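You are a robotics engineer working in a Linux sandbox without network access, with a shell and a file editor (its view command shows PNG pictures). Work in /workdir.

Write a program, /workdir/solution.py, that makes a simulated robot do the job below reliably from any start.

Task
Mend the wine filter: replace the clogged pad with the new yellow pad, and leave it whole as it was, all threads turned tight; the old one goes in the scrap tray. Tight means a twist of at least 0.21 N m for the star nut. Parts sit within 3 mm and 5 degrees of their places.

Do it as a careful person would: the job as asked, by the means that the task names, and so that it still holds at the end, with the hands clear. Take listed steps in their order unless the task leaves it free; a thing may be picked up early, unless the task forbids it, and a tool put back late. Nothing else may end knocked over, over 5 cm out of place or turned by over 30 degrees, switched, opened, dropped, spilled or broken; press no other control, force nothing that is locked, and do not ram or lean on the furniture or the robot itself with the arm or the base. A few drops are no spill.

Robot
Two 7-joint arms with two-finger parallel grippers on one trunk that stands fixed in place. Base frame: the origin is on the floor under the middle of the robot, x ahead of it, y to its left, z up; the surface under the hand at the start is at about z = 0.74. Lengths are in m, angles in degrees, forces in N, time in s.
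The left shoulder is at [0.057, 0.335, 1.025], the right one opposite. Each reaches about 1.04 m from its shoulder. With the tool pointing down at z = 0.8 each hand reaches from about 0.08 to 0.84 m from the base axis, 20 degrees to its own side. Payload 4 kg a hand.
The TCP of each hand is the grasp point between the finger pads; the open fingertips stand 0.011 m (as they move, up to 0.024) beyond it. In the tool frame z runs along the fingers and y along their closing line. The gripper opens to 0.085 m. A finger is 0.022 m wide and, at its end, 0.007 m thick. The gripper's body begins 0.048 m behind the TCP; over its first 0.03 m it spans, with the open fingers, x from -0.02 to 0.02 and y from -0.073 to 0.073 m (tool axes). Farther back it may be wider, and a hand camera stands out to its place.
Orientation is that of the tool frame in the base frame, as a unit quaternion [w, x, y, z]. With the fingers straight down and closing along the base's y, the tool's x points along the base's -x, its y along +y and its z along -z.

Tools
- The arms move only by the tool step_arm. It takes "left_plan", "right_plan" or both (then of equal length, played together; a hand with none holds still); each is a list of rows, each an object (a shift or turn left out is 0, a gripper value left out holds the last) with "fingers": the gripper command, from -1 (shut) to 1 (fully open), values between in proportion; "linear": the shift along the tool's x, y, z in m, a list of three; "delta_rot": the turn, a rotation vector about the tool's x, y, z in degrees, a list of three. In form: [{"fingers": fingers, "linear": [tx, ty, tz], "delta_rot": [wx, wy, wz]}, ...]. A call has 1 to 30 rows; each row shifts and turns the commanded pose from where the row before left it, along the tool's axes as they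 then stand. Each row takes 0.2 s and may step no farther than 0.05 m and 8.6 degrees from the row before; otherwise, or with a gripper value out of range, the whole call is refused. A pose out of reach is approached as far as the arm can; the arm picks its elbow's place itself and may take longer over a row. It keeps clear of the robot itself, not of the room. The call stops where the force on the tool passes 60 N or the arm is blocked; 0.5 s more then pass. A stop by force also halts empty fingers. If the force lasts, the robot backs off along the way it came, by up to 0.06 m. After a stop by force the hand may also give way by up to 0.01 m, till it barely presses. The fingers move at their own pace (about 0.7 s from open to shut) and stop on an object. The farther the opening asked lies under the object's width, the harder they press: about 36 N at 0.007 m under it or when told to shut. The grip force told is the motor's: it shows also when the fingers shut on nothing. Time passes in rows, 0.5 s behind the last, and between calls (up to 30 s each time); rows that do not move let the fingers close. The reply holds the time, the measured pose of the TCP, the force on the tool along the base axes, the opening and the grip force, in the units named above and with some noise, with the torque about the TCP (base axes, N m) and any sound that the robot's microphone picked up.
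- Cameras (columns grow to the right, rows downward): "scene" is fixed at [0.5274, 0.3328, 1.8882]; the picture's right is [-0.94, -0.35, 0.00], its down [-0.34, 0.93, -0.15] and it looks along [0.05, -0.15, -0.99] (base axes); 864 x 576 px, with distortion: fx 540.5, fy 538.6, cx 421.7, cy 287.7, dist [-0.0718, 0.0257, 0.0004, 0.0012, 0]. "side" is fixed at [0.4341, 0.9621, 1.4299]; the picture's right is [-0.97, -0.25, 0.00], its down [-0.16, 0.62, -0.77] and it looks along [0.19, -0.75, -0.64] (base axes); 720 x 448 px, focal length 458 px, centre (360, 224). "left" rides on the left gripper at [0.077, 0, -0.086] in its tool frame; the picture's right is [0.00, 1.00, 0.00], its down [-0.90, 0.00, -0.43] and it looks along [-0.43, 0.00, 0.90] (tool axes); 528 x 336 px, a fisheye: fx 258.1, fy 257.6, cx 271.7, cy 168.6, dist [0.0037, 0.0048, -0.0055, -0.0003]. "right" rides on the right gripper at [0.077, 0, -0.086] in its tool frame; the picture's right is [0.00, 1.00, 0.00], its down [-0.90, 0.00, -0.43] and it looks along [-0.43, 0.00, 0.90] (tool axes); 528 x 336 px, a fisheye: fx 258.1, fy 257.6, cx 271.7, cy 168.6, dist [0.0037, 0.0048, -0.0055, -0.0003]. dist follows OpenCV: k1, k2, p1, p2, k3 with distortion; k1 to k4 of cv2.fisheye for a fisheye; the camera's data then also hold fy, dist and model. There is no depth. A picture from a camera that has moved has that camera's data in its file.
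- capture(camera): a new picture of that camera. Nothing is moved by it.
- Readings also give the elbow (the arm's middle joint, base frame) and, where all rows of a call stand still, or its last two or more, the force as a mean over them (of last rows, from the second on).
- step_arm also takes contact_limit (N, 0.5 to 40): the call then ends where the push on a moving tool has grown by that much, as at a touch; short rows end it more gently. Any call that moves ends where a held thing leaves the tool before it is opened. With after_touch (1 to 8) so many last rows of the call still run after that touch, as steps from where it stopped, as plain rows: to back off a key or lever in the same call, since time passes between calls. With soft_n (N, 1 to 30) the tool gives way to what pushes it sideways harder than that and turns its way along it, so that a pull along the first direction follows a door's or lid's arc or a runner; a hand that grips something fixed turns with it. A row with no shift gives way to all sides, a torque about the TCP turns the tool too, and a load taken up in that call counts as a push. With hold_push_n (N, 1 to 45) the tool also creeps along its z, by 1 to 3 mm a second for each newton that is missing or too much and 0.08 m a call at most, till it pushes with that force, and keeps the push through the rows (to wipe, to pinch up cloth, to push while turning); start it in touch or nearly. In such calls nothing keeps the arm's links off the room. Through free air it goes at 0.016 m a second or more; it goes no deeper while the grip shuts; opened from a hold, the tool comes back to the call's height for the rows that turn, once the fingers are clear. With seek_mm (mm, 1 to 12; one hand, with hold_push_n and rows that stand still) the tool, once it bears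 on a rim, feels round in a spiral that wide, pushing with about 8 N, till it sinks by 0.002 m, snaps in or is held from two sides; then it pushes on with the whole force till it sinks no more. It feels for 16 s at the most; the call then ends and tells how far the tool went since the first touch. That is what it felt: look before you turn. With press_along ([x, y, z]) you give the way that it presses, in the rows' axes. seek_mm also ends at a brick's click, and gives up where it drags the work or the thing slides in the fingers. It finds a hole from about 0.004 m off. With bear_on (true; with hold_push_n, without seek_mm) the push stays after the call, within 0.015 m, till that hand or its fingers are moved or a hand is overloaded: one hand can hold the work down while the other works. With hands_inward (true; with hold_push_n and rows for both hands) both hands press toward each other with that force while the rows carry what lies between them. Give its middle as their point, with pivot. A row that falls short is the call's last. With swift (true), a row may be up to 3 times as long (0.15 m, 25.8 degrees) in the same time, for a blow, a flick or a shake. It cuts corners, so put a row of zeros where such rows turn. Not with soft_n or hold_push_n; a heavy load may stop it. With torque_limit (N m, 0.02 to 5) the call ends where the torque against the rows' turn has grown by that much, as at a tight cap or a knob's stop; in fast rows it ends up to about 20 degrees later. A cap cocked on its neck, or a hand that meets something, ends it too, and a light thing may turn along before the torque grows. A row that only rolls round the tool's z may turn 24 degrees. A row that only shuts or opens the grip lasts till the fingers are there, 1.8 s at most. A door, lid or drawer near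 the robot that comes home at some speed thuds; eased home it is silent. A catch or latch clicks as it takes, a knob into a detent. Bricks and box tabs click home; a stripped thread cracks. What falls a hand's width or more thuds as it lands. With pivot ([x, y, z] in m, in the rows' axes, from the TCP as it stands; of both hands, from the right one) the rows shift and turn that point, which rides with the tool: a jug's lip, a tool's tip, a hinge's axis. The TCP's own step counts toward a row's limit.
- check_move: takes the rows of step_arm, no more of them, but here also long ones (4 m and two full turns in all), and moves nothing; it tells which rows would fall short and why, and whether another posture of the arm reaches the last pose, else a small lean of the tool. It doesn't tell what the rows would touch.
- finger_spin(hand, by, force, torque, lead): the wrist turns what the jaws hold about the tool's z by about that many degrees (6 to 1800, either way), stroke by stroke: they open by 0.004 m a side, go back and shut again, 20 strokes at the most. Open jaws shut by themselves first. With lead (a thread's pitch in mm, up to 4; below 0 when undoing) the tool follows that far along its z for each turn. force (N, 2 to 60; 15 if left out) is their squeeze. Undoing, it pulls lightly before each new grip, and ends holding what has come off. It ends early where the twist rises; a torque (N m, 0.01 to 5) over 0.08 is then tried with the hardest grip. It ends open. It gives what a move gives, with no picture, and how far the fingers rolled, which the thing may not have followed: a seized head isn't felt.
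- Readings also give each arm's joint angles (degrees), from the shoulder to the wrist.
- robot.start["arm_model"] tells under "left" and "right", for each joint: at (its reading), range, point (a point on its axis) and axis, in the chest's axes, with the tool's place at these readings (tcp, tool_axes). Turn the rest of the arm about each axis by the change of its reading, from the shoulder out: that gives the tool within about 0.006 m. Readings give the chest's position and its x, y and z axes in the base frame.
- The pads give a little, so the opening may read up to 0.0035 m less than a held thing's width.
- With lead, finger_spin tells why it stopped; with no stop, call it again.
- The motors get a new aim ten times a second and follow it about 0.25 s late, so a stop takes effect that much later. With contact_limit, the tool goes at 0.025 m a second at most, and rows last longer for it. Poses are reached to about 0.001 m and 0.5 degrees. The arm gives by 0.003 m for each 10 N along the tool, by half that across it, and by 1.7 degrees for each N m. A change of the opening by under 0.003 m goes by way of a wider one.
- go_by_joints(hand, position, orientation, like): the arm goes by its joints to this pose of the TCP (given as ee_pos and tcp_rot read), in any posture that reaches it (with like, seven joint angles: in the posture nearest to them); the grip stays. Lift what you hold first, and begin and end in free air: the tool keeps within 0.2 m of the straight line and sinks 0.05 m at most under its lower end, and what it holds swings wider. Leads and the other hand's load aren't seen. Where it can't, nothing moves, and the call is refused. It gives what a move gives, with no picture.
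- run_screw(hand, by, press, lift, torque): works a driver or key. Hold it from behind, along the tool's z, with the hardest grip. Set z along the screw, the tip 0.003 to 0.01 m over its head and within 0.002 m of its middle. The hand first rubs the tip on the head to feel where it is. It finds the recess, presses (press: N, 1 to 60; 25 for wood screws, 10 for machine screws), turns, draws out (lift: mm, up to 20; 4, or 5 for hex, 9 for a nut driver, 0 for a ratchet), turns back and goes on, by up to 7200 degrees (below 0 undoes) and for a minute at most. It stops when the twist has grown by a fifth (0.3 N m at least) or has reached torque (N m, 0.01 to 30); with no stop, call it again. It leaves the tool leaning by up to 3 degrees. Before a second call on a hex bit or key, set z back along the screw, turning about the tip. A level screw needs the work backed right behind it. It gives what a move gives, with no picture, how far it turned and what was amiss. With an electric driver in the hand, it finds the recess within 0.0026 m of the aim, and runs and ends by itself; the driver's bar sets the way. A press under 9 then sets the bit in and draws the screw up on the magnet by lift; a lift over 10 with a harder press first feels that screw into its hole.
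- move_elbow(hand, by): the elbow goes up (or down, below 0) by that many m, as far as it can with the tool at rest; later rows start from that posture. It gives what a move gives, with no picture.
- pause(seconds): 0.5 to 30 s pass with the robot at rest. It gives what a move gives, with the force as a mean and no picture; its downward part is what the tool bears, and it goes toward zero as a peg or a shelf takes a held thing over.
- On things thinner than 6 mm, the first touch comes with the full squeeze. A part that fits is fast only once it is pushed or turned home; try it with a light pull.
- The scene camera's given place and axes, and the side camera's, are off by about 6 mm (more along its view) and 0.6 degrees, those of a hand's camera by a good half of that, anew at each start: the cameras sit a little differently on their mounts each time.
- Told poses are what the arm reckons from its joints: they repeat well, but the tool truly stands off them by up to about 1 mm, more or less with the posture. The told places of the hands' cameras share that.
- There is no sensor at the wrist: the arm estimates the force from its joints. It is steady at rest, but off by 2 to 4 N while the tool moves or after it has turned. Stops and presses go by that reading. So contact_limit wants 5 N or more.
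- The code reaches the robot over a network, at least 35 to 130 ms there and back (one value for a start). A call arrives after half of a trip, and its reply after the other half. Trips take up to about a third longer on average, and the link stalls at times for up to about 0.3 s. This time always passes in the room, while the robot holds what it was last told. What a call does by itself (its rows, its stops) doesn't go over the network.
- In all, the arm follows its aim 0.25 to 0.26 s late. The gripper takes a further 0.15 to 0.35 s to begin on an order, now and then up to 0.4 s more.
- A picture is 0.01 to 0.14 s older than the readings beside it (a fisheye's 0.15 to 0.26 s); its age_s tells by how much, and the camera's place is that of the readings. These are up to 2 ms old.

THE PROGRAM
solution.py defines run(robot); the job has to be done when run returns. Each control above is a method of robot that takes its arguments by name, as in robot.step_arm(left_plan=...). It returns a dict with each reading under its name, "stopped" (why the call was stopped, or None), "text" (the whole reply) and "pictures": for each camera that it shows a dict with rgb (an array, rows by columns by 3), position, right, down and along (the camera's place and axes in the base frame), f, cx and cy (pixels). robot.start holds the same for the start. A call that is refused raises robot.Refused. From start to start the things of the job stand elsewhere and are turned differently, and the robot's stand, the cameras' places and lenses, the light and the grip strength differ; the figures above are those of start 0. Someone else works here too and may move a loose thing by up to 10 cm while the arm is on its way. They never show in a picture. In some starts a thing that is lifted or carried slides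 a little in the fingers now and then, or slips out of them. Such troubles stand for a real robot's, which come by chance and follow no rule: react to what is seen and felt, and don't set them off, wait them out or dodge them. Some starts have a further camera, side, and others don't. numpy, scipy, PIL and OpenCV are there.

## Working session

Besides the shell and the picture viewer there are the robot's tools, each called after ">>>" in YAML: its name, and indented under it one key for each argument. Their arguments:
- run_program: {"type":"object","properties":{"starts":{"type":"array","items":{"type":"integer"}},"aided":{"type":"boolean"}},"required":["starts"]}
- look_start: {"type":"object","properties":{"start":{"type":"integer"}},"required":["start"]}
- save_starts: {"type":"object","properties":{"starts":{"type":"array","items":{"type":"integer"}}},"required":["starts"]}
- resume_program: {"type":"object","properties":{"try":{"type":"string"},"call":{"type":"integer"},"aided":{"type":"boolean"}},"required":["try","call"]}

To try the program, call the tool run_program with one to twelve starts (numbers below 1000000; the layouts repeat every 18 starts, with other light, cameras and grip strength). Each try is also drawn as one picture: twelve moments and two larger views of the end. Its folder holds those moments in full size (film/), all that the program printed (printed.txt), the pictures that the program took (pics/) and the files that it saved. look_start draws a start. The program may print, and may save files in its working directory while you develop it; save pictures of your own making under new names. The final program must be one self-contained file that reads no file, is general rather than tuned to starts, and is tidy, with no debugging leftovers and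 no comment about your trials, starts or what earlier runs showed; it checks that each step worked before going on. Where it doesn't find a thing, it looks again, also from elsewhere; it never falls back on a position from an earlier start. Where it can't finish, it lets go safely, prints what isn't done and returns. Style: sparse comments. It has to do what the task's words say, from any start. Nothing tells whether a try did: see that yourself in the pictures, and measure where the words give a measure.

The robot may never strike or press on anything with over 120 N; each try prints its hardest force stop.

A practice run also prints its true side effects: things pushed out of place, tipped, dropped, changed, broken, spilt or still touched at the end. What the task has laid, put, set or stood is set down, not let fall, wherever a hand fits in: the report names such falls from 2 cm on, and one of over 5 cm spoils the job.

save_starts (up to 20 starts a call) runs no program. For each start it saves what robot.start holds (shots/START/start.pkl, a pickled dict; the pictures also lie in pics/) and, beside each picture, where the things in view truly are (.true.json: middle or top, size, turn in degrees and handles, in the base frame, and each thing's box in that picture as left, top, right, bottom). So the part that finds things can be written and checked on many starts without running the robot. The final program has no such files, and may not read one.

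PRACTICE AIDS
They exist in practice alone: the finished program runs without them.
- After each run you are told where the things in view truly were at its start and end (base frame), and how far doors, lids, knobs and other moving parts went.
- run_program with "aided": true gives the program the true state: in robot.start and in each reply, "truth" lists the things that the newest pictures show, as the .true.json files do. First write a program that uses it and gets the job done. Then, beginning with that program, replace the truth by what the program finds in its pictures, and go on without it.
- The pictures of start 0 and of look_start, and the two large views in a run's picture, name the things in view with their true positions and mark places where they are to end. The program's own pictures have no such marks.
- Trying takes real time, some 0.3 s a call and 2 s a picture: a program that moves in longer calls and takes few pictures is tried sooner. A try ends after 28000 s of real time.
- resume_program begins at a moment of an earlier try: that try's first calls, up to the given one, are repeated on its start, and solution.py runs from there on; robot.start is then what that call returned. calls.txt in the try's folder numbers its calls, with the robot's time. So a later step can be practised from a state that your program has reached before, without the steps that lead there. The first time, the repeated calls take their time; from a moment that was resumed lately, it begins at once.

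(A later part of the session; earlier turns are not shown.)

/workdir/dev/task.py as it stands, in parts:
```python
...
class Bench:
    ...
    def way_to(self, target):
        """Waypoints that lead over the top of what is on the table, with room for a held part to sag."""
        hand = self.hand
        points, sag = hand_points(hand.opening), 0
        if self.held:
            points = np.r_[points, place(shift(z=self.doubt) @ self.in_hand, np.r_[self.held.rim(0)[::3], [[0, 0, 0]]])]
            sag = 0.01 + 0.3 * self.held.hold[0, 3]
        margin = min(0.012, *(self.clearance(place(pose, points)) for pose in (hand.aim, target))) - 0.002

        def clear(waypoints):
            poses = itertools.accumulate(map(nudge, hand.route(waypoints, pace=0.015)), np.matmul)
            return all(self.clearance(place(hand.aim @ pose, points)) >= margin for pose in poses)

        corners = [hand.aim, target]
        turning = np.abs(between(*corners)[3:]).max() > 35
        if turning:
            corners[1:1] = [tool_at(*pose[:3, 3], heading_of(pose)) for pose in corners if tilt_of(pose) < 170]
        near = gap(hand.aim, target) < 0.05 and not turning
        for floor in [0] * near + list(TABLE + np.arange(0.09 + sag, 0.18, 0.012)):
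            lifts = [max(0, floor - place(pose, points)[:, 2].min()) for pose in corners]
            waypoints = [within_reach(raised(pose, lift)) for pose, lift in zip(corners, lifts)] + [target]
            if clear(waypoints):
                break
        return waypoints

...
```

```bash
cd /workdir; cat dev/vis.py; cat dev/harness.py dev/x3.py dev/build.py
```

```text
"""Mend the wine filter: take it apart, scrap the clogged pad, rebuild it on the yellow pad.

The left hand does the work and finds every part with its own camera, by matching the part's
outline. Poses are 4x4 matrices in the base frame. A part's origin is the middle of its underside,
with x along its length and z up.
"""
import contextlib
import copy
import itertools

import cv2
import numpy as np
from scipy.spatial.transform import Rotation

TABLE = 0.74
TRAY_FLOOR, RAIL_TOP = 0.004, 0.022
STUD_X, STUD_TOP, PITCH = 0.07, 0.08, 0.00125
SHOULDER = np.array([0.057, 0.335, 1.025])
HAND_LENGTH, MAX_OPENING = 0.3095, 0.085
LEAST_REACH, REACH = 0.26, 0.715
WORK_AREA = np.array([[0.25, -0.45], [0.86, 0.8]])


# ---------------------------------------------------------------- poses

def shift(x=0.0, y=0.0, z=0.0):
    pose = np.eye(4)
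    pose[:3, 3] = x, y, z
    return pose


def turn(x=0.0, y=0.0, z=0.0):
    pose = np.eye(4)
    pose[:3, :3] = Rotation.from_rotvec([x, y, z], degrees=True).as_matrix()
    return pose


def flat(x, y, z, yaw):
    return shift(x, y, z) @ turn(z=yaw)


def nudge(step):
    return shift(*step[:3]) @ turn(*step[3:])


def between(a, b):
    """The shift (m) and turn (degrees) that lead from pose a to pose b, in a's axes."""
    rel = np.linalg.inv(a) @ b
    return np.r_[rel[:3, 3], Rotation.from_matrix(rel[:3, :3]).as_rotvec(degrees=True)]


def place(pose, points):
    return np.asarray(points, float) @ pose[:3, :3].T + pose[:3, 3]


def yaw_of(pose):
    return np.degrees(np.arctan2(pose[1, 0], pose[0, 0]))


def tilt_of(pose):
    return np.degrees(np.arccos(np.clip(pose[2, 2], -1, 1)))


def wrap(angle, period=360):
    return (angle + period / 2) % period - period / 2


def nearest_twin(pose, like, period=180):
    """The same symmetric thing, described with the yaw nearest to that of `like`."""
    return pose @ turn(z=period * round(wrap(yaw_of(like) - yaw_of(pose)) / period))


# ---------------------------------------------------------------- shapes

def above(value, limit, width):
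    return np.clip((value - limit) / width + 0.5, 0, 1)


# How well a pixel matches a material, from its redness, blueness and brightness against the table's.
def is_blue(r, b, light):
    return above(b - r, 0.45, 0.16) * above(-r, 0.1, 0.1)


def is_yellow(r, b, light):
    return above(-b, 0.12, 0.1) * above(-r, -0.12, 0.08) * above(light, -0.9, 0.3)


def is_red(r, b, light):
    return above(r, 0.36, 0.2) * above(r - 1.5 * b, 0.2, 0.2)


def is_wine(r, b, light):
    return above(r, 0.27, 0.16) * above(b, 0.17, 0.12)


def is_pale(r, b, light):
    return above(b - r, 0.13, 0.1) * above(r - b, -0.55, 0.12) * above(b, 0.04, 0.06) * above(light, -0.95, 0.3)


def is_white(r, b, light):
    shaded = above(b - r, 0.03, 0.06) * above(r - b, -0.3, 0.1) * above(light, -0.7, 0.3) * above(-light, -0.2, 0.2)
    return np.maximum(is_pale(r, b, light), 0.45 * shaded)


def is_black(r, b, light):
    return above(-light, 0.75, 0.3) * above(-r, -0.12, 0.1) * above(r - b, -0.58, 0.15) * above(b, 0.04, 0.1)


def is_knob(r, b, light):
    walls = above(-light, 1.15, 0.3) * above(-r, -0.12, 0.06) * above(r - b, -0.5, 0.15)
    return np.maximum(is_black(r, b, light - 0.35), walls)


def is_brown(r, b, light):
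    return above(-light, 0.4, 0.2) * above(r, 0.03, 0.06) * above(-r, -0.4, 0.1) * above(-b, -0.12, 0.1)


def rectangle(a, b):
    return [(a, -b), (a, b), (-a, b), (-a, -b)]


def eared(reach, width, half=0.052):
    side = [(half, -half), (half, -width), (reach, -width), (reach, width), (half, width), (half, half)]
    return side + [(-x, -y) for x, y in side]


def ring(radius, z, angles):
    angles = np.radians(angles)
    return np.c_[radius * np.cos(angles), radius * np.sin(angles), np.full(len(angles), z)]


class Shape:
    """An upright prism of one material. `boxes` (half length, half width, height) are the room it takes."""

    small, period = False, 180

    def __init__(self, name, outline, bottom, top, material, boxes, corner=0.003, spacing=0.004, share=0.6):
        self.name, self.bottom, self.top, self.material = name, bottom, top, material
        self.boxes, self.least_share = boxes, share
        self.outline = np.array(outline)
        self.radius = np.linalg.norm(self.outline, axis=1).max()
        points, tangents = [], []
        for a, b in zip(self.outline, np.roll(self.outline, -1, axis=0)):
            length = np.linalg.norm(b - a)
            along = (b - a) / length
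            count = max(1, int((length - 2 * corner) / spacing))
            for i in range(count):
                points.append(a + along * (corner + (i + 0.5) * (length - 2 * corner) / count))
                tangents.append([*along, 0])
        self.points, self.tangents = np.array(points), np.array(tangents)

    def rim(self, z):
        return np.c_[self.points, np.full(len(self.points), z)]

    def silhouette(self, eye):
        """Points, tangents and weights of the outline seen from `eye` (own axes).

        Where a wall shows, the outline is its lower edge, which shadows make less sure.
        """
        wall = np.cross(eye - self.rim(0), self.tangents)[:, 2] > 0
        return np.c_[self.points, np.where(wall, self.bottom, self.top)], self.tangents, np.where(wall, 0.5, 1.0)


class Part(Shape):
    """A part of the filter: its height in the stack, where the TCP holds it and its width there."""

    def __init__(self, *shape, seat, hold, width, **options):
        super().__init__(*shape, **options)
        self.seat, self.hold, self.width = seat, hold @ DOWN, width


class Nut(Part):
    """A six-lobed knob on a round hub. Its outline is known from every side."""

    small, period = True, 60
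    KNOB_MIDDLE, HEIGHT = 0.02, 0.026
    UPRIGHT = np.eye(4)
    ON_SIDE = shift(-0.013, 0, 0.0145) @ turn(y=90) @ turn(z=30)
    LEANING = shift(-0.012, 0, 0.008) @ turn(y=65) @ turn(z=30)
    UPSIDE_DOWN = shift(z=HEIGHT) @ turn(y=180)

    def __init__(self, name, stud):
        lobes = np.add.outer(np.arange(30, 360, 60), [-6, 6]).ravel()
        super().__init__(name, ring(0.0162, 0, lobes)[:, :2], 0, self.HEIGHT, is_knob, [(0.0165, 0.0165, self.HEIGHT)],
                         corner=0, seat=0.068, hold=shift(z=0.031), width=0.0285)
        self.stud = stud
        self.bodies = [np.r_[ring(0.0164, 0.013, lobes), ring(0.0164, 0.0242, lobes), ring(0.0148, 0.026, lobes)],
                       np.vstack([ring(0.0089, z, np.arange(0, 360, 20)) for z in (0, 0.013)])]

    def silhouette(self, eye):
        frame = Rotation.align_vectors([eye - [0, 0, 0.015]], [[0, 0, 1]])[0].as_matrix()

        def seen(points):
            local = (points - eye) @ frame
            return (1000 * local[:, :2] / -local[:, 2:]).astype(np.float32)

        hulls = [body[cv2.convexHull(seen(body), returnPoints=False).ravel()] for body in self.bodies]
        points, tangents = [], []
        for hull, other in zip(hulls, map(seen, hulls[::-1])):
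            for a, b in zip(hull, np.roll(hull, -1, axis=0)):
                length = np.linalg.norm(b - a)
                count = max(1, round(length / 0.0022))
                samples = a + (b - a) * (np.arange(count)[:, None] + 0.5) / count
                for point, pixel in zip(samples, seen(samples)):
                    if cv2.pointPolygonTest(other, tuple(map(float, pixel)), True) < -2:
                        points.append(point)
                        tangents.append((b - a) / length)
        return np.array(points), np.array(tangents), np.ones(len(points))


DOWN = turn(y=180)
PAD, SLAB = eared(0.112, 0.014), eared(0.092, 0.021)
PAD_BOXES = [(0.052, 0.052, 0.004), (0.112, 0.014, 0.004)]
SLAB_BOXES = [(0.052, 0.052, 0.012), (0.092, 0.021, 0.012)]
BASE = Shape("filter base", rectangle(0.095, 0.07), 0, 0.022, is_blue,
             [(0.095, 0.07, 0.022), (0.052, 0.052, 0.036), (0.075, 0.005, STUD_TOP)], corner=0.005)
TRAY = Shape("scrap tray", rectangle(0.134, 0.074), 0.022, 0.022, is_black, [(0.135, 0.075, 0.022)],
             corner=0.018, spacing=0.007)
BOARD = Shape("pad board", rectangle(0.13, 0.145), 0, 0.01, is_brown, [(0.13, 0.145, 0.01), (0.045, 0.135, RAIL_TOP)],
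              corner=0.006, spacing=0.008, share=0.5)
CLOGGED = Part("clogged pad", PAD, 0, 0.004, is_wine, PAD_BOXES, seat=0.036, hold=shift(0.097, 0, 0.021), width=0.028)
YELLOW = Part("yellow pad", PAD, 0, 0.004, is_yellow, PAD_BOXES, seat=0.036, hold=shift(0.097, 0, 0.021), width=0.028)
PLATE = Part("red plate", SLAB, 0, 0.012, is_red, SLAB_BOXES, seat=0.04, hold=shift(0.078, 0, 0.024), width=0.042,
             share=0.5)
WHITE = Part("white pad", PAD, 0, 0.004, is_white, PAD_BOXES, seat=0.052, hold=shift(0.106, 0, 0.021), width=0.028)
HEAD = Part("filter head", SLAB, 0.012, 0.012, is_pale, SLAB_BOXES + [(0.015, 0.015, 0.073)], seat=0.056,
            hold=flat(0, 0, 0.046, 90), width=0.03, share=0.75)
NUTS = [Nut("first star nut", STUD_X), Nut("second star nut", -STUD_X)]


# ---------------------------------------------------------------- vision

def camera_pose(picture):
    pose = shift(*picture["position"])
    axes = np.column_stack([picture["right"], picture["down"], picture["along"]])
    pose[:3, :3] = Rotation.from_matrix(axes).as_matrix()
    return pose


def fingertip(opening):
    """How far the fingertips stand beyond the TCP."""
    return 0.024 - 0.013 * (opening / MAX_OPENING) ** 3


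def tints(rgb):
    logs = np.log(np.asarray(rgb, np.float32) + 4)
    return logs[..., 0] - logs[..., 1], logs[..., 2] - logs[..., 1], logs[..., 1]


def sample(image, pixels):
    pixels = np.asarray(pixels, np.float32)
    grid = pixels.reshape(len(pixels), -1, 2)
    values = cv2.remap(image, grid[..., 0], grid[..., 1], cv2.INTER_LINEAR)
    return values.reshape(pixels.shape[:-1] + image.shape[2:])


class View:
    """One picture of the hand camera."""

    def __init__(self, picture, on_tool, mount, opening, table_tint=None):
        self.lens = picture["f"], picture["fy"], picture["cx"], picture["cy"], picture["dist"]
        self.told = camera_pose(picture)
        self.tool = self.told @ np.linalg.inv(on_tool)
        self.remount(mount)
        self.rgb = np.asarray(picture["rgb"], np.float32)
        self.clear = self.unhidden(opening)
        smooth = cv2.GaussianBlur(self.rgb, (0, 0), 0.9)
        red, blue, light = tints(smooth)
        headroom = np.percentile(smooth[self.clear > 0], 99.9, axis=0).clip(240) - smooth
        exposed = (self.clear > 0) & (headroom.min(axis=2) > 5)
        if table_tint is None:
            wood = exposed & (light > np.percentile(light[exposed], 50))
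            table_tint = np.median(red[wood]), np.median(blue[wood])
        self.table_tint = table_tint
        red, blue = red - table_tint[0], blue - table_tint[1]
        # A channel that has run into its limit hides how red, or how yellow, the pixel is.
        red = np.where(headroom[..., 0] < 5, np.maximum(red, -0.5 * blue.clip(0, 0.2)), red)
        blue = blue - 0.26 * above(-headroom[..., 1], -11, 20) ** 2 * (blue < 0.13)
        wood = (self.clear > 0) & (np.abs(red) < 0.05) & (np.abs(blue) < 0.07)
        self.colour = red, blue, light - np.percentile(light[wood] if wood.sum() > 500 else light, 55)
        self.matches = {}

    def remount(self, mount):
        self.pose = self.told @ nudge(mount)

    def project(self, points):
        fx, fy, cx, cy, k = self.lens
        x, y, z = np.moveaxis((points - self.pose[:3, 3]) @ self.pose[:3, :3], -1, 0)
        radius = np.hypot(x, y) + 1e-12
        angle = np.minimum(np.arctan2(radius, z), 1.45)
        a2 = angle * angle
        scale = angle * (1 + a2 * (k[0] + a2 * (k[1] + a2 * (k[2] + a2 * k[3])))) / radius
        return np.stack([fx * x * scale + cx, fy * y * scale + cy], axis=-1)

    def unhidden(self, opening):
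        """1 where the picture shows the room, 0 on the gripper and outside the lens circle."""
        fx, _, cx, cy, _ = self.lens
        mask = np.zeros(self.rgb.shape[:2], np.uint8)
        cv2.circle(mask, (int(cx), int(cy)), int(1.0 * fx), 1, -1)
        mask[:2], mask[-2:], mask[:, :2], mask[:, -2:] = 0, 0, 0, 0
        inner, tip = opening / 2, fingertip(opening)
        for side in (1, -1):
            pad = [(x, y, z) for x in (-0.012, 0.012) for y in (inner - 0.0005, inner + 0.009)
                   for z in (tip + 0.0005, tip - 0.04)]
            knuckle = [(x, y, tip - 0.036) for x in (-0.015, 0.015) for y in (inner, inner + 0.034)]
            root = [(x, y, -0.07) for x in (-0.02, 0.02) for y in (0.012, 0.075)]
            back = [(0.012, inner + 0.011, tip - 0.004)] + pad[1::2] + [(0.014, inner + 0.016, tip - 0.04)]
            palm = [(x, y, z) for x in (-0.02, 0.02) for y in (0, 0.04) for z in (-0.046, -0.08)]
            for body in (pad, knuckle + root, back, palm):
                pixels = self.project(place(self.tool, np.array(body) * [1, side, 1]))
                cv2.fillConvexPoly(mask, cv2.convexHull(pixels.round().astype(np.int32)), 0)
        return mask.astype(np.float32)

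    def match(self, material):
        if material not in self.matches:
            self.matches[material] = material(*self.colour).astype(np.float32)
        return self.matches[material] * self.clear

    def without(self, things):
        """The same view, leaving out what these (shape, pose) pairs cover."""
        cover = np.zeros(self.clear.shape, np.uint8)
        for shape, pose in things:
            for z in (0, shape.top / 2, shape.top):
                cv2.fillPoly(cover, [self.project(place(pose, shape.rim(z))).round().astype(np.int32)], 1)
        view = copy.copy(self)
        view.clear = self.clear * (1 - cv2.dilate(cover, np.ones((5, 5), np.uint8)))
        return view


def search(shape, view, level, span, count=3):
    """The likeliest poses of a shape that lies flat on the x-y plane of the pose `level`."""
    cell = 0.001 if shape.small else 0.002
    margin = int((shape.radius + 0.012) / cell)
    size = int(span / cell) + margin
    axis = np.arange(-size, size + 1) * cell
    x, y = np.meshgrid(axis, axis)
    pixels = view.project(place(level, np.stack([x, y, np.full_like(x, shape.top)], axis=-1)))
    evidence = 2 * sample(view.match(shape.material), pixels) - sample(view.clear, pixels)
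    band = np.ones((9, 9), np.uint8)
    best = np.full((len(axis) - 2 * margin,) * 2, -1.0)
    best_yaw = np.zeros_like(best)
    for yaw in np.arange(0, shape.period, 30 if shape.small else 4):
        body = np.zeros((2 * margin + 1,) * 2, np.uint8)
        corners = (shape.outline @ turn(z=yaw)[:2, :2].T / cell + margin) * 16
        cv2.fillPoly(body, [corners.round().astype(np.int32)], 1, shift=4)
        inside, outside = body - cv2.erode(body, band), cv2.dilate(body, band) - body
        template = (inside / inside.sum() - outside / outside.sum()).astype(np.float32)
        score = cv2.matchTemplate(evidence, template, cv2.TM_CCORR) / 2
        best_yaw[score > best] = yaw
        best = np.maximum(best, score)
    poses = []
    while len(poses) < count and best.max() > 0.15:
        row, column = np.unravel_index(best.argmax(), best.shape)
        poses.append(level @ flat(axis[column + margin], axis[row + margin], 0, best_yaw[row, column]))
        cv2.circle(best, (int(column), int(row)), int(0.4 * shape.radius / cell), -1.0, -1)
    return poses


def centred(nut, view, guess):
    """A guess, moved to the middle of the patch that a nut makes in a view however it lies."""
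    disc = np.vstack([ring(r, 0.014, np.arange(0, 360, 0.12 / r)) for r in np.arange(0.002, 0.025, 0.002)])
    for _ in range(5):
        weight = sample(view.match(nut.material), view.project(place(guess, disc))) > 0.5
        guess = guess @ shift(*(weight @ disc[:, :2]) / (weight.sum() + 1))
    return guess


def bore_contrast(view, pose):
    """How much darker a nut's bore is than the hub round it, were the nut lying upside down at this pose."""
    def light(radius):
        return sample(view.colour[2], view.project(place(pose, ring(radius, 0, np.arange(0, 360, 30)))))

    return np.median(light(0.0065)) - np.median(light(0.0018))


class Edges:
    """Where a view shows the outline of a shape, within `reach` pixels of where `pose` puts it."""

    def __init__(self, shape, view, pose, reach):
        self.view = view
        points, tangents, weight = shape.silhouette(place(np.linalg.inv(pose), view.pose[:3, 3]))
        pixels = view.project(place(pose, points))
        along = view.project(place(pose, points + 0.0005 * tangents)) - pixels
        along /= np.linalg.norm(along, axis=1, keepdims=True)
        normal = np.c_[-along[:, 1], along[:, 0]]
        steps = np.arange(-reach - 3, reach + 3.01, 0.5)
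        grid = (pixels[:, None, None] + steps[None, :, None, None] * normal[:, None, None]
                + np.arange(-2, 3)[None, None, :, None] * (0.5 if shape.small else 1) * along[:, None, None])
        profile = sample(view.rgb, grid).mean(axis=2)
        match = sample(view.match(shape.material), grid).mean(axis=2)
        seen = sample(view.clear, grid).min(axis=2)[:, np.abs(steps) <= 3].min(axis=1) > 0.99
        slope = np.linalg.norm(profile[:, 7:-5] - profile[:, 5:-7], axis=2)
        contrast = slope / (np.linalg.norm(profile[:, 6:-6], axis=2) + 60)
        inner, outer = match[:, :-12], match[:, 12:]
        steps = steps[6:-6]
        peak = np.zeros_like(slope, bool)
        peak[:, 1:-1] = (slope[:, 1:-1] >= slope[:, :-2]) & (slope[:, 1:-1] > slope[:, 2:])
        merit = peak * contrast / (contrast + 0.04) * inner * (1 - 0.6 * outer)
        index = (merit * (1 - 0.5 * np.abs(steps) / reach)).argmax(axis=1).clip(1, len(steps) - 2)
        rows = np.arange(len(points))
        a, b, c = slope[rows, index - 1], slope[rows, index], slope[rows, index + 1]
        offset = steps[index] + 0.25 * (a - c) / np.minimum(a - 2 * b + c, -1e-6)
        found = seen & (merit[rows, index] > 0.14)
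        self.seen, self.found = seen, found
        self.points, self.normal = points[found], normal[found]
        self.pixels = (pixels + offset[:, None] * normal)[found]
        self.weight = weight[found]

    def misses(self, pose):
        return np.sum((self.view.project(place(pose, self.points)) - self.pixels) * self.normal, axis=1)


def descend(misses, weight, start, centre, spread, scale):
    """A few steps of robust least squares, with a Gaussian prior on the parameters."""
    values = start.copy()
    jacobian = None
    for _ in range(4):
        now = misses(values)
        if jacobian is None:
            jacobian = np.column_stack([(misses(values + 1e-3 * step) - now) / 1e-3 for step in np.diag(spread)])
        w = weight / (1 + (now / scale) ** 2) ** 2 / 0.5 ** 2
        lhs = jacobian.T @ (jacobian * w[:, None]) + np.eye(len(values))
        values = values - spread * np.linalg.solve(lhs, jacobian.T @ (w * now) + (values - centre) / spread)
    return values


LYING = np.array([0.02, 0.02, 1e-6, 1e-4, 1e-4, 10])
LEVEL = np.array([0.02, 0.02, 0.01, 0.3, 0.3, 10])
LOOSE = np.array([0.02, 0.02, 0.01, 10, 10, 10])


class Fit:
    """A shape's pose, refined on its edges. `share` is the part of the visible outline that agrees.

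    `spread` tells how far the guess may be off, along and about the base axes.
    """

    def __init__(self, shape, view, guess, spread=LYING, reaches=(8, 5, 3, 2)):
        origin = shift(*guess[:3, 3])
        attitude = np.linalg.inv(origin) @ guess

        def pose(v):
            return origin @ nudge(v[:6]) @ attitude

        spread = np.r_[spread, 0.1]
        values = np.zeros(7)
        self.pose, self.count, self.share, self.good = guess, 0, 0.0, False
        for reach in reaches[1:] if shape.small else reaches:
            edges = Edges(shape, view, pose(values), reach)
            if len(edges.points) < 6:
                return
            values = descend(lambda v: edges.misses(pose(v)) + v[6], edges.weight,
                             values, np.zeros(7), spread, 0.5 * reach)
        self.pose, self.edges = pose(values), edges
        agree = np.abs(edges.misses(self.pose) + values[6]) < 1.0
        self.count = int(agree.sum())
        self.share = self.count / edges.seen.sum()
        self.visible = edges.seen.mean()
        weakest = np.linalg.eigvalsh(edges.normal[agree].T @ edges.normal[agree])[0]
        self.good = self.share >= shape.least_share and weakest >= (1.5 if shape.small else 5)


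def calibrate(views, bases):
    """The hand camera's error of mounting, from views of the closed filter taken all round it."""
    origin = flat(*bases[0][:2, 3], TABLE, yaw_of(bases[0]))
    spread = np.r_[[0.005] * 3, [0.4] * 3, 0.01, 0.01, 3, 0.001, 0.001, 1, 0.15, 0.15, 0.001]
    values = np.zeros(len(spread))

    def poses(v):
        base = origin @ flat(v[6], v[7], 0, v[8])
        return (BASE, base @ shift(z=v[14]), v[12]), (HEAD, base @ flat(v[9], v[10], HEAD.seat, v[11]), v[13])

    def misses(v):
        for view in views:
            view.remount(v[:6])
        return np.concatenate([e.misses(pose) + bias for shape, pose, bias in poses(v) for e in edges[shape]])

    edges = {BASE: [Edges(BASE, view, base, 3) for view, base in zip(views, bases)], HEAD: []}
    for scale in (10, 3, 1.5, 1, 0.7):
        weight = np.concatenate([np.where(e.weight < 1, 0.1, 1) for e in edges[BASE] + edges[HEAD]])
        values = descend(misses, weight, values, np.zeros(len(spread)), spread, scale)
        scatter = np.median(np.abs(misses(values)))
        if scale < 10:
            edges = {shape: [Edges(shape, view, pose, 3) for view in views] for shape, pose, _ in poses(values)}
    return values[:6], origin @ flat(values[6], values[7], 0, values[8]), scatter


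# ================= DEV
import pickle, time, sys, os, base64, traceback
np.set_printoptions(precision=2, suppress=True, linewidth=200)
ALL = {s.name: s for s in [BASE, TRAY, BOARD, CLOGGED, YELLOW, PLATE, WHITE, HEAD, *NUTS]}
_T0 = time.time(); _LOG = open('log.txt', 'w'); _N = [CALL0, 0]; _TRUTH = [[]]
def L(*a):
    print(*a, file=_LOG); _LOG.flush()
def ps(T): return '(%.1f %.1f %.1f|%.2f t%.1f)' % (*(T[:3, 3] * 1e3), yaw_of(T), tilt_of(T))
def pt(T): return ps(T @ DOWN)
class Spy:
    def __init__(s, r): s.r = r; s.start = r.start; s.Refused = r.Refused
    def __getattr__(s, name):
        def call(**k):
            r = getattr(s.r, name)(**k); _N[0] += 1
            if r.get('truth'): _TRUTH[0] = r['truth']
            if name == 'capture':
                _N[1] += 1; p = dict(r['pictures']['left']); rgb = p.pop('rgb')
                p['png'] = cv2.imencode('.png', np.asarray(rgb))[1].tobytes()
                pickle.dump({'p': p, 'truth': r.get('truth'), 'opening': JOB.hand.opening, 'state': state(JOB)}, open('c%03d.pkl' % _N[0], 'wb'))
                L('  #%d capture' % _N[0]); return r
            f = sys._getframe(1); who = []
            while f and f.f_code.co_name not in ('run', '<lambda>') and len(who) < 4: who.append(f.f_code.co_name); f = f.f_back
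            w, x, y, z = r['left_tcp_rot']; T = shift(*r['left_ee_pos']); T[:3, :3] = Rotation.from_quat([x, y, z, w]).as_matrix()
            ex = [l for l in r['text'].split('\n') if not l.startswith(('left_', 'right_', 'time', 'chest', 'left joints allow', 'right joints allow'))]
            L('  #%d %s t%.0f/%d %s j1 %.0f j7 %.0f F%s T%.2f w%.1f/%.0f %s %s' % (_N[0], '<'.join(w for w in who if w != 'play'), r['time'], time.time() - _T0, pt(T), r['left_joint angles'][0], r['left_joint angles'][6], np.round(r['left_force'], 1), r['left_wrist_torque'][2], r['left_grip_width'] * 1e3, r['left_finger_force'], (r['stopped'] or '')[:110], ex or ''))
            return r
        return call
def state(j):
    return dict(mount=j.mount, on_tool=j.on_tool, tint=j.first_view.table_tint, where={k.name: v for k, v in j.where.items()}, stack=[k.name for k in j.stack], held=j.held and j.held.name, lost=j.lost and j.lost.name, in_hand=j.in_hand, girth=j.girth, doubt=j.doubt, flats={k.name: v for k, v in j.flats.items()}, taken={k.name: v for k, v in j.taken_from.items()})
def truth_of(shape):
    n = {'red plate': 'red filter plate', 'filter base': 'filter base'}.get(shape.name, 'star nut' if shape.small else shape.name)
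    return [(t['centre'], t['yaw'], t['tilt']) for t in _TRUTH[0] if t['name'] == n]
_spot, _refit, _seated = Job.spot, Job.refit, Job.seated
def spot(self, shape, view, near=None, **k):
    p = _spot(self, shape, view, near, **k)
    f = self.fit(shape, view, p, LYING, reaches=(2, 2)) if p is not None else None
    L('    spot', shape.name, p is not None and ps(p) + ' n%d sh%.2f' % (f.count, f.share), 'exp', near is not None and ps(near), truth_of(shape) or ''); return p
def refit(self, view):
    b = self.in_hand; r = _refit(self, view); f = Fit(self.held, view, view.tool @ self.in_hand, reaches=(2, 2))
    L('    refit', self.held.name, between(np.linalg.inv(self.held.hold), self.in_hand) * [1e3, 1e3, 1e3, 1, 1, 1], 'n%d sh%.2f' % (f.count, f.share), 'KEPT' if b is self.in_hand else '', ps(view.tool @ self.in_hand), truth_of(self.held) or ''); return r
def seated(self, part):
    r = _seated(self, part); L('    seated', part.name, r, truth_of(part)); return r
Job.spot, Job.refit, Job.seated = spot, refit, seated
_leave=Job.leave_nut
def leave(self, nut, base, **k):
    _leave(self, nut, base, **k)
    if _TRUTH[0]: self.robot.capture(camera='left'); L('   >> left', nut.name, '%.0f' % self.flats[nut], truth_of(nut), truth_of(HEAD))
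Job.leave_nut=leave
def run(robot):
    global JOB
    robot = Spy(robot); first = 0
    if RESUME:
        first, st = pickle.loads(base64.b64decode(RESUME))
        job = Job.__new__(Job); job.robot = robot; JOB = job; job.failed = []
        job.hand = Hand(robot, 'left', robot.pause(seconds=0.5))
        job.mount, job.on_tool, job.in_hand = st['mount'], st['on_tool'], st['in_hand']
        job.first_view = type('V', (), {'table_tint': st['tint']})
        job.where = {ALL[k]: v for k, v in st['where'].items()}; job.stack = {ALL[k] for k in st['stack']}; job.held = ALL.get(st["held"]); job.lost = ALL.get(st.get("lost")); job.girth = st.get("girth", job.hand.opening); job.doubt = st.get("doubt", 0); job.taken_from = {ALL[k]: v for k, v in st.get("taken", {}).items()}; job.flats = {n: st.get("flats", {}).get(n.name, 0) for n in NUTS}
    else:
        job = JOB = Job(robot)
    steps = job.steps()
    for i, (name, step) in enumerate(steps):
        if i < first: continue
        if i > LAST: break
        pickle.dump((i, _N[0], state(job)), open('stage%02d.pkl' % i, 'wb')); L('STAGE', i, name, 'at call', _N[0])
        try: job.carry_out(step)
        except Exception as e:
            L(traceback.format_exc()); print('FAILED', i, name, repr(e)); job.withdraw(); return
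        if i == 0: L('mount', job.mount * [1e3, 1e3, 1e3, 1, 1, 1], ps(job.where[BASE]))
    pickle.dump((i, _N[0], state(job)), open('stage%02d.pkl' % (i if i > LAST else i + 1), 'wb'))
    if i == len(steps) - 1 <= LAST: job.withdraw()
    print('END', time.time() - _T0)

import random
_play=Hand.play; _RNG=[]; _DROPS={}
def play(self, steps, opening=None, **options):
    f=sys._getframe(2).f_code.co_name
    if not _RNG: _RNG.append(random.Random(int(self.pose[0,3]*1e5)+int(time.time())))
    rng=_RNG[0]; part=self.side=='left' and JOB.held
    if part and f=='travel' and len(steps)>2 and _DROPS.get(part.name,0)<MAXD and rng.random()<PD.get(part.name,PD['']):
        _DROPS[part.name]=_DROPS.get(part.name,0)+1
        k=rng.randint(1,len(steps))
        if _play(self, steps[:k], opening, **options):
            L('!!! DROP',part.name,ps(self.pose@JOB.in_hand)); print('drop',part.name,ps(self.pose@JOB.in_hand))
            _play(self,[np.zeros(6)],self.opening+0.02); _play(self,[np.zeros(6)],0)
        return False
    return _play(self, steps, opening, **options)
Hand.play=play
MAXD=2; PD={'':0.14,'first star nut':0.35,'second star nut':0.35}
import sys,pickle,base64
# build.py final | dev [last] [stagefile | capturefile stage]
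s=open('dev/vis.py').read()+open('dev/task.py').read()
if sys.argv[1]=='dev':
    last=int(sys.argv[2]) if len(sys.argv)>2 else 99; res=None; c=0
    if len(sys.argv)>3:
        d=pickle.load(open(sys.argv[3],'rb'))
        i,c,st=(int(sys.argv[4]),int(sys.argv[3][-7:-4]),d['state']) if isinstance(d,dict) else d
        res=base64.b64encode(pickle.dumps((i,st))); print('resume at call',c,'stage',i)
    s+='\nLAST=%d\nRESUME=%r\nCALL0=%d\n'%(last,res,c)+open('dev/harness.py').read()
    import os
    if os.environ.get('X'): s+=open(os.environ['X']).read()
open('solution.py','w').write(s); compile(s,'s','exec')
```

```bash
cd /workdir; sed -i 's/for floor in \[0\] \* near + list/for floor in [0] * int(near) + list/' dev/task.py; grep -n "int(near)" dev/task.py; grep -nE "\] \* |\) \* " dev/task.py | grep -E "\[.*\] \* [a-z(]" ; python3 dev/build.py dev 3
```

```text
451:        for floor in [0] * int(near) + list(TABLE + np.arange(0.09 + sag, 0.18, 0.012)):
148:        return self.play([[0, 0, depth / count, 0, 0, 0]] * count, **options)
153:        return self.play([np.r_[step[:3, 3], 0, 0, angle / count]] * count)
451:        for floor in [0] * int(near) + list(TABLE + np.arange(0.09 + sag, 0.18, 0.012)):
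615:            spots = [shift(*turned[:2, 3])] * int(self.support(turned, NUTS) == TABLE)
```

>>> run_program:
  starts: [102]
  aided: true

```text
start 102: the program ran to its end; ended at 331 s after 139 calls; force stops 0; side effects: none; picture: runs/026_start102/film.png
truly, at the start (base frame, m): filter base middle [0.616, 0.154, 0.78], turned -71.0 degrees; yellow pad middle [0.602, 0.497, 0.764], turned -91.0 degrees; red filter plate middle [0.629, 0.158, 0.786], turned -71.0 degrees; white pad middle [0.629, 0.158, 0.794], turned -71.0 degrees; filter head middle [0.629, 0.158, 0.832], turned -71.0 degrees; star nut middle [0.605, 0.224, 0.821], turned -71.0 degrees; star nut middle [0.652, 0.092, 0.821], turned -71.0 degrees; clogged pad middle [0.629, 0.158, 0.778], turned -71.0 degrees; scrap top [0.617, -0.141, 0.744], turned -102.0 degrees; scrap tray middle [0.617, -0.141, 0.751], turned -102.0 degrees
truly, at the end (base frame, m): filter base middle [0.616, 0.154, 0.78], turned -71.0 degrees; yellow pad middle [0.602, 0.497, 0.764], turned -91.0 degrees; red filter plate middle [0.629, 0.158, 0.786], turned -71.0 degrees; white pad middle [0.629, 0.158, 0.794], turned -71.0 degrees; filter head middle [0.393, 0.201, 0.776], turned -90.0 degrees; star nut middle [0.525, 0.31, 0.753], turned -71.0 degrees; star nut middle [0.505, 0.05, 0.753], turned -70.0 degrees; clogged pad middle [0.629, 0.158, 0.778], turned -71.0 degrees; scrap top [0.617, -0.141, 0.744], turned -102.0 degrees; muslin middle [0.4, -0.533, 0.759], its own corners [[0.305, -0.573, 0.741], [0.348, -0.5, 0.741], [0.453, -0.508, 0.741], [0.394, -0.604, 0.742]], 23% lying open; blue glass cloth middle [0.576, -0.557, 0.76], its own corners [[0.573, -0.56, 0.741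], [0.62, -0.44, 0.758], [0.628, -0.485, 0.771], [0.477, -0.613, 0.741]], 22% lying open; scrap tray middle [0.617, -0.141, 0.751], turned -102.0 degrees; pad board middle [0.677, 0.496, 0.751], turned -91.0 degrees
END 563.5123715400696
```

```bash
cd /workdir; X=dev/x3.py python3 dev/build.py dev 99
```

```text
(no output)
```

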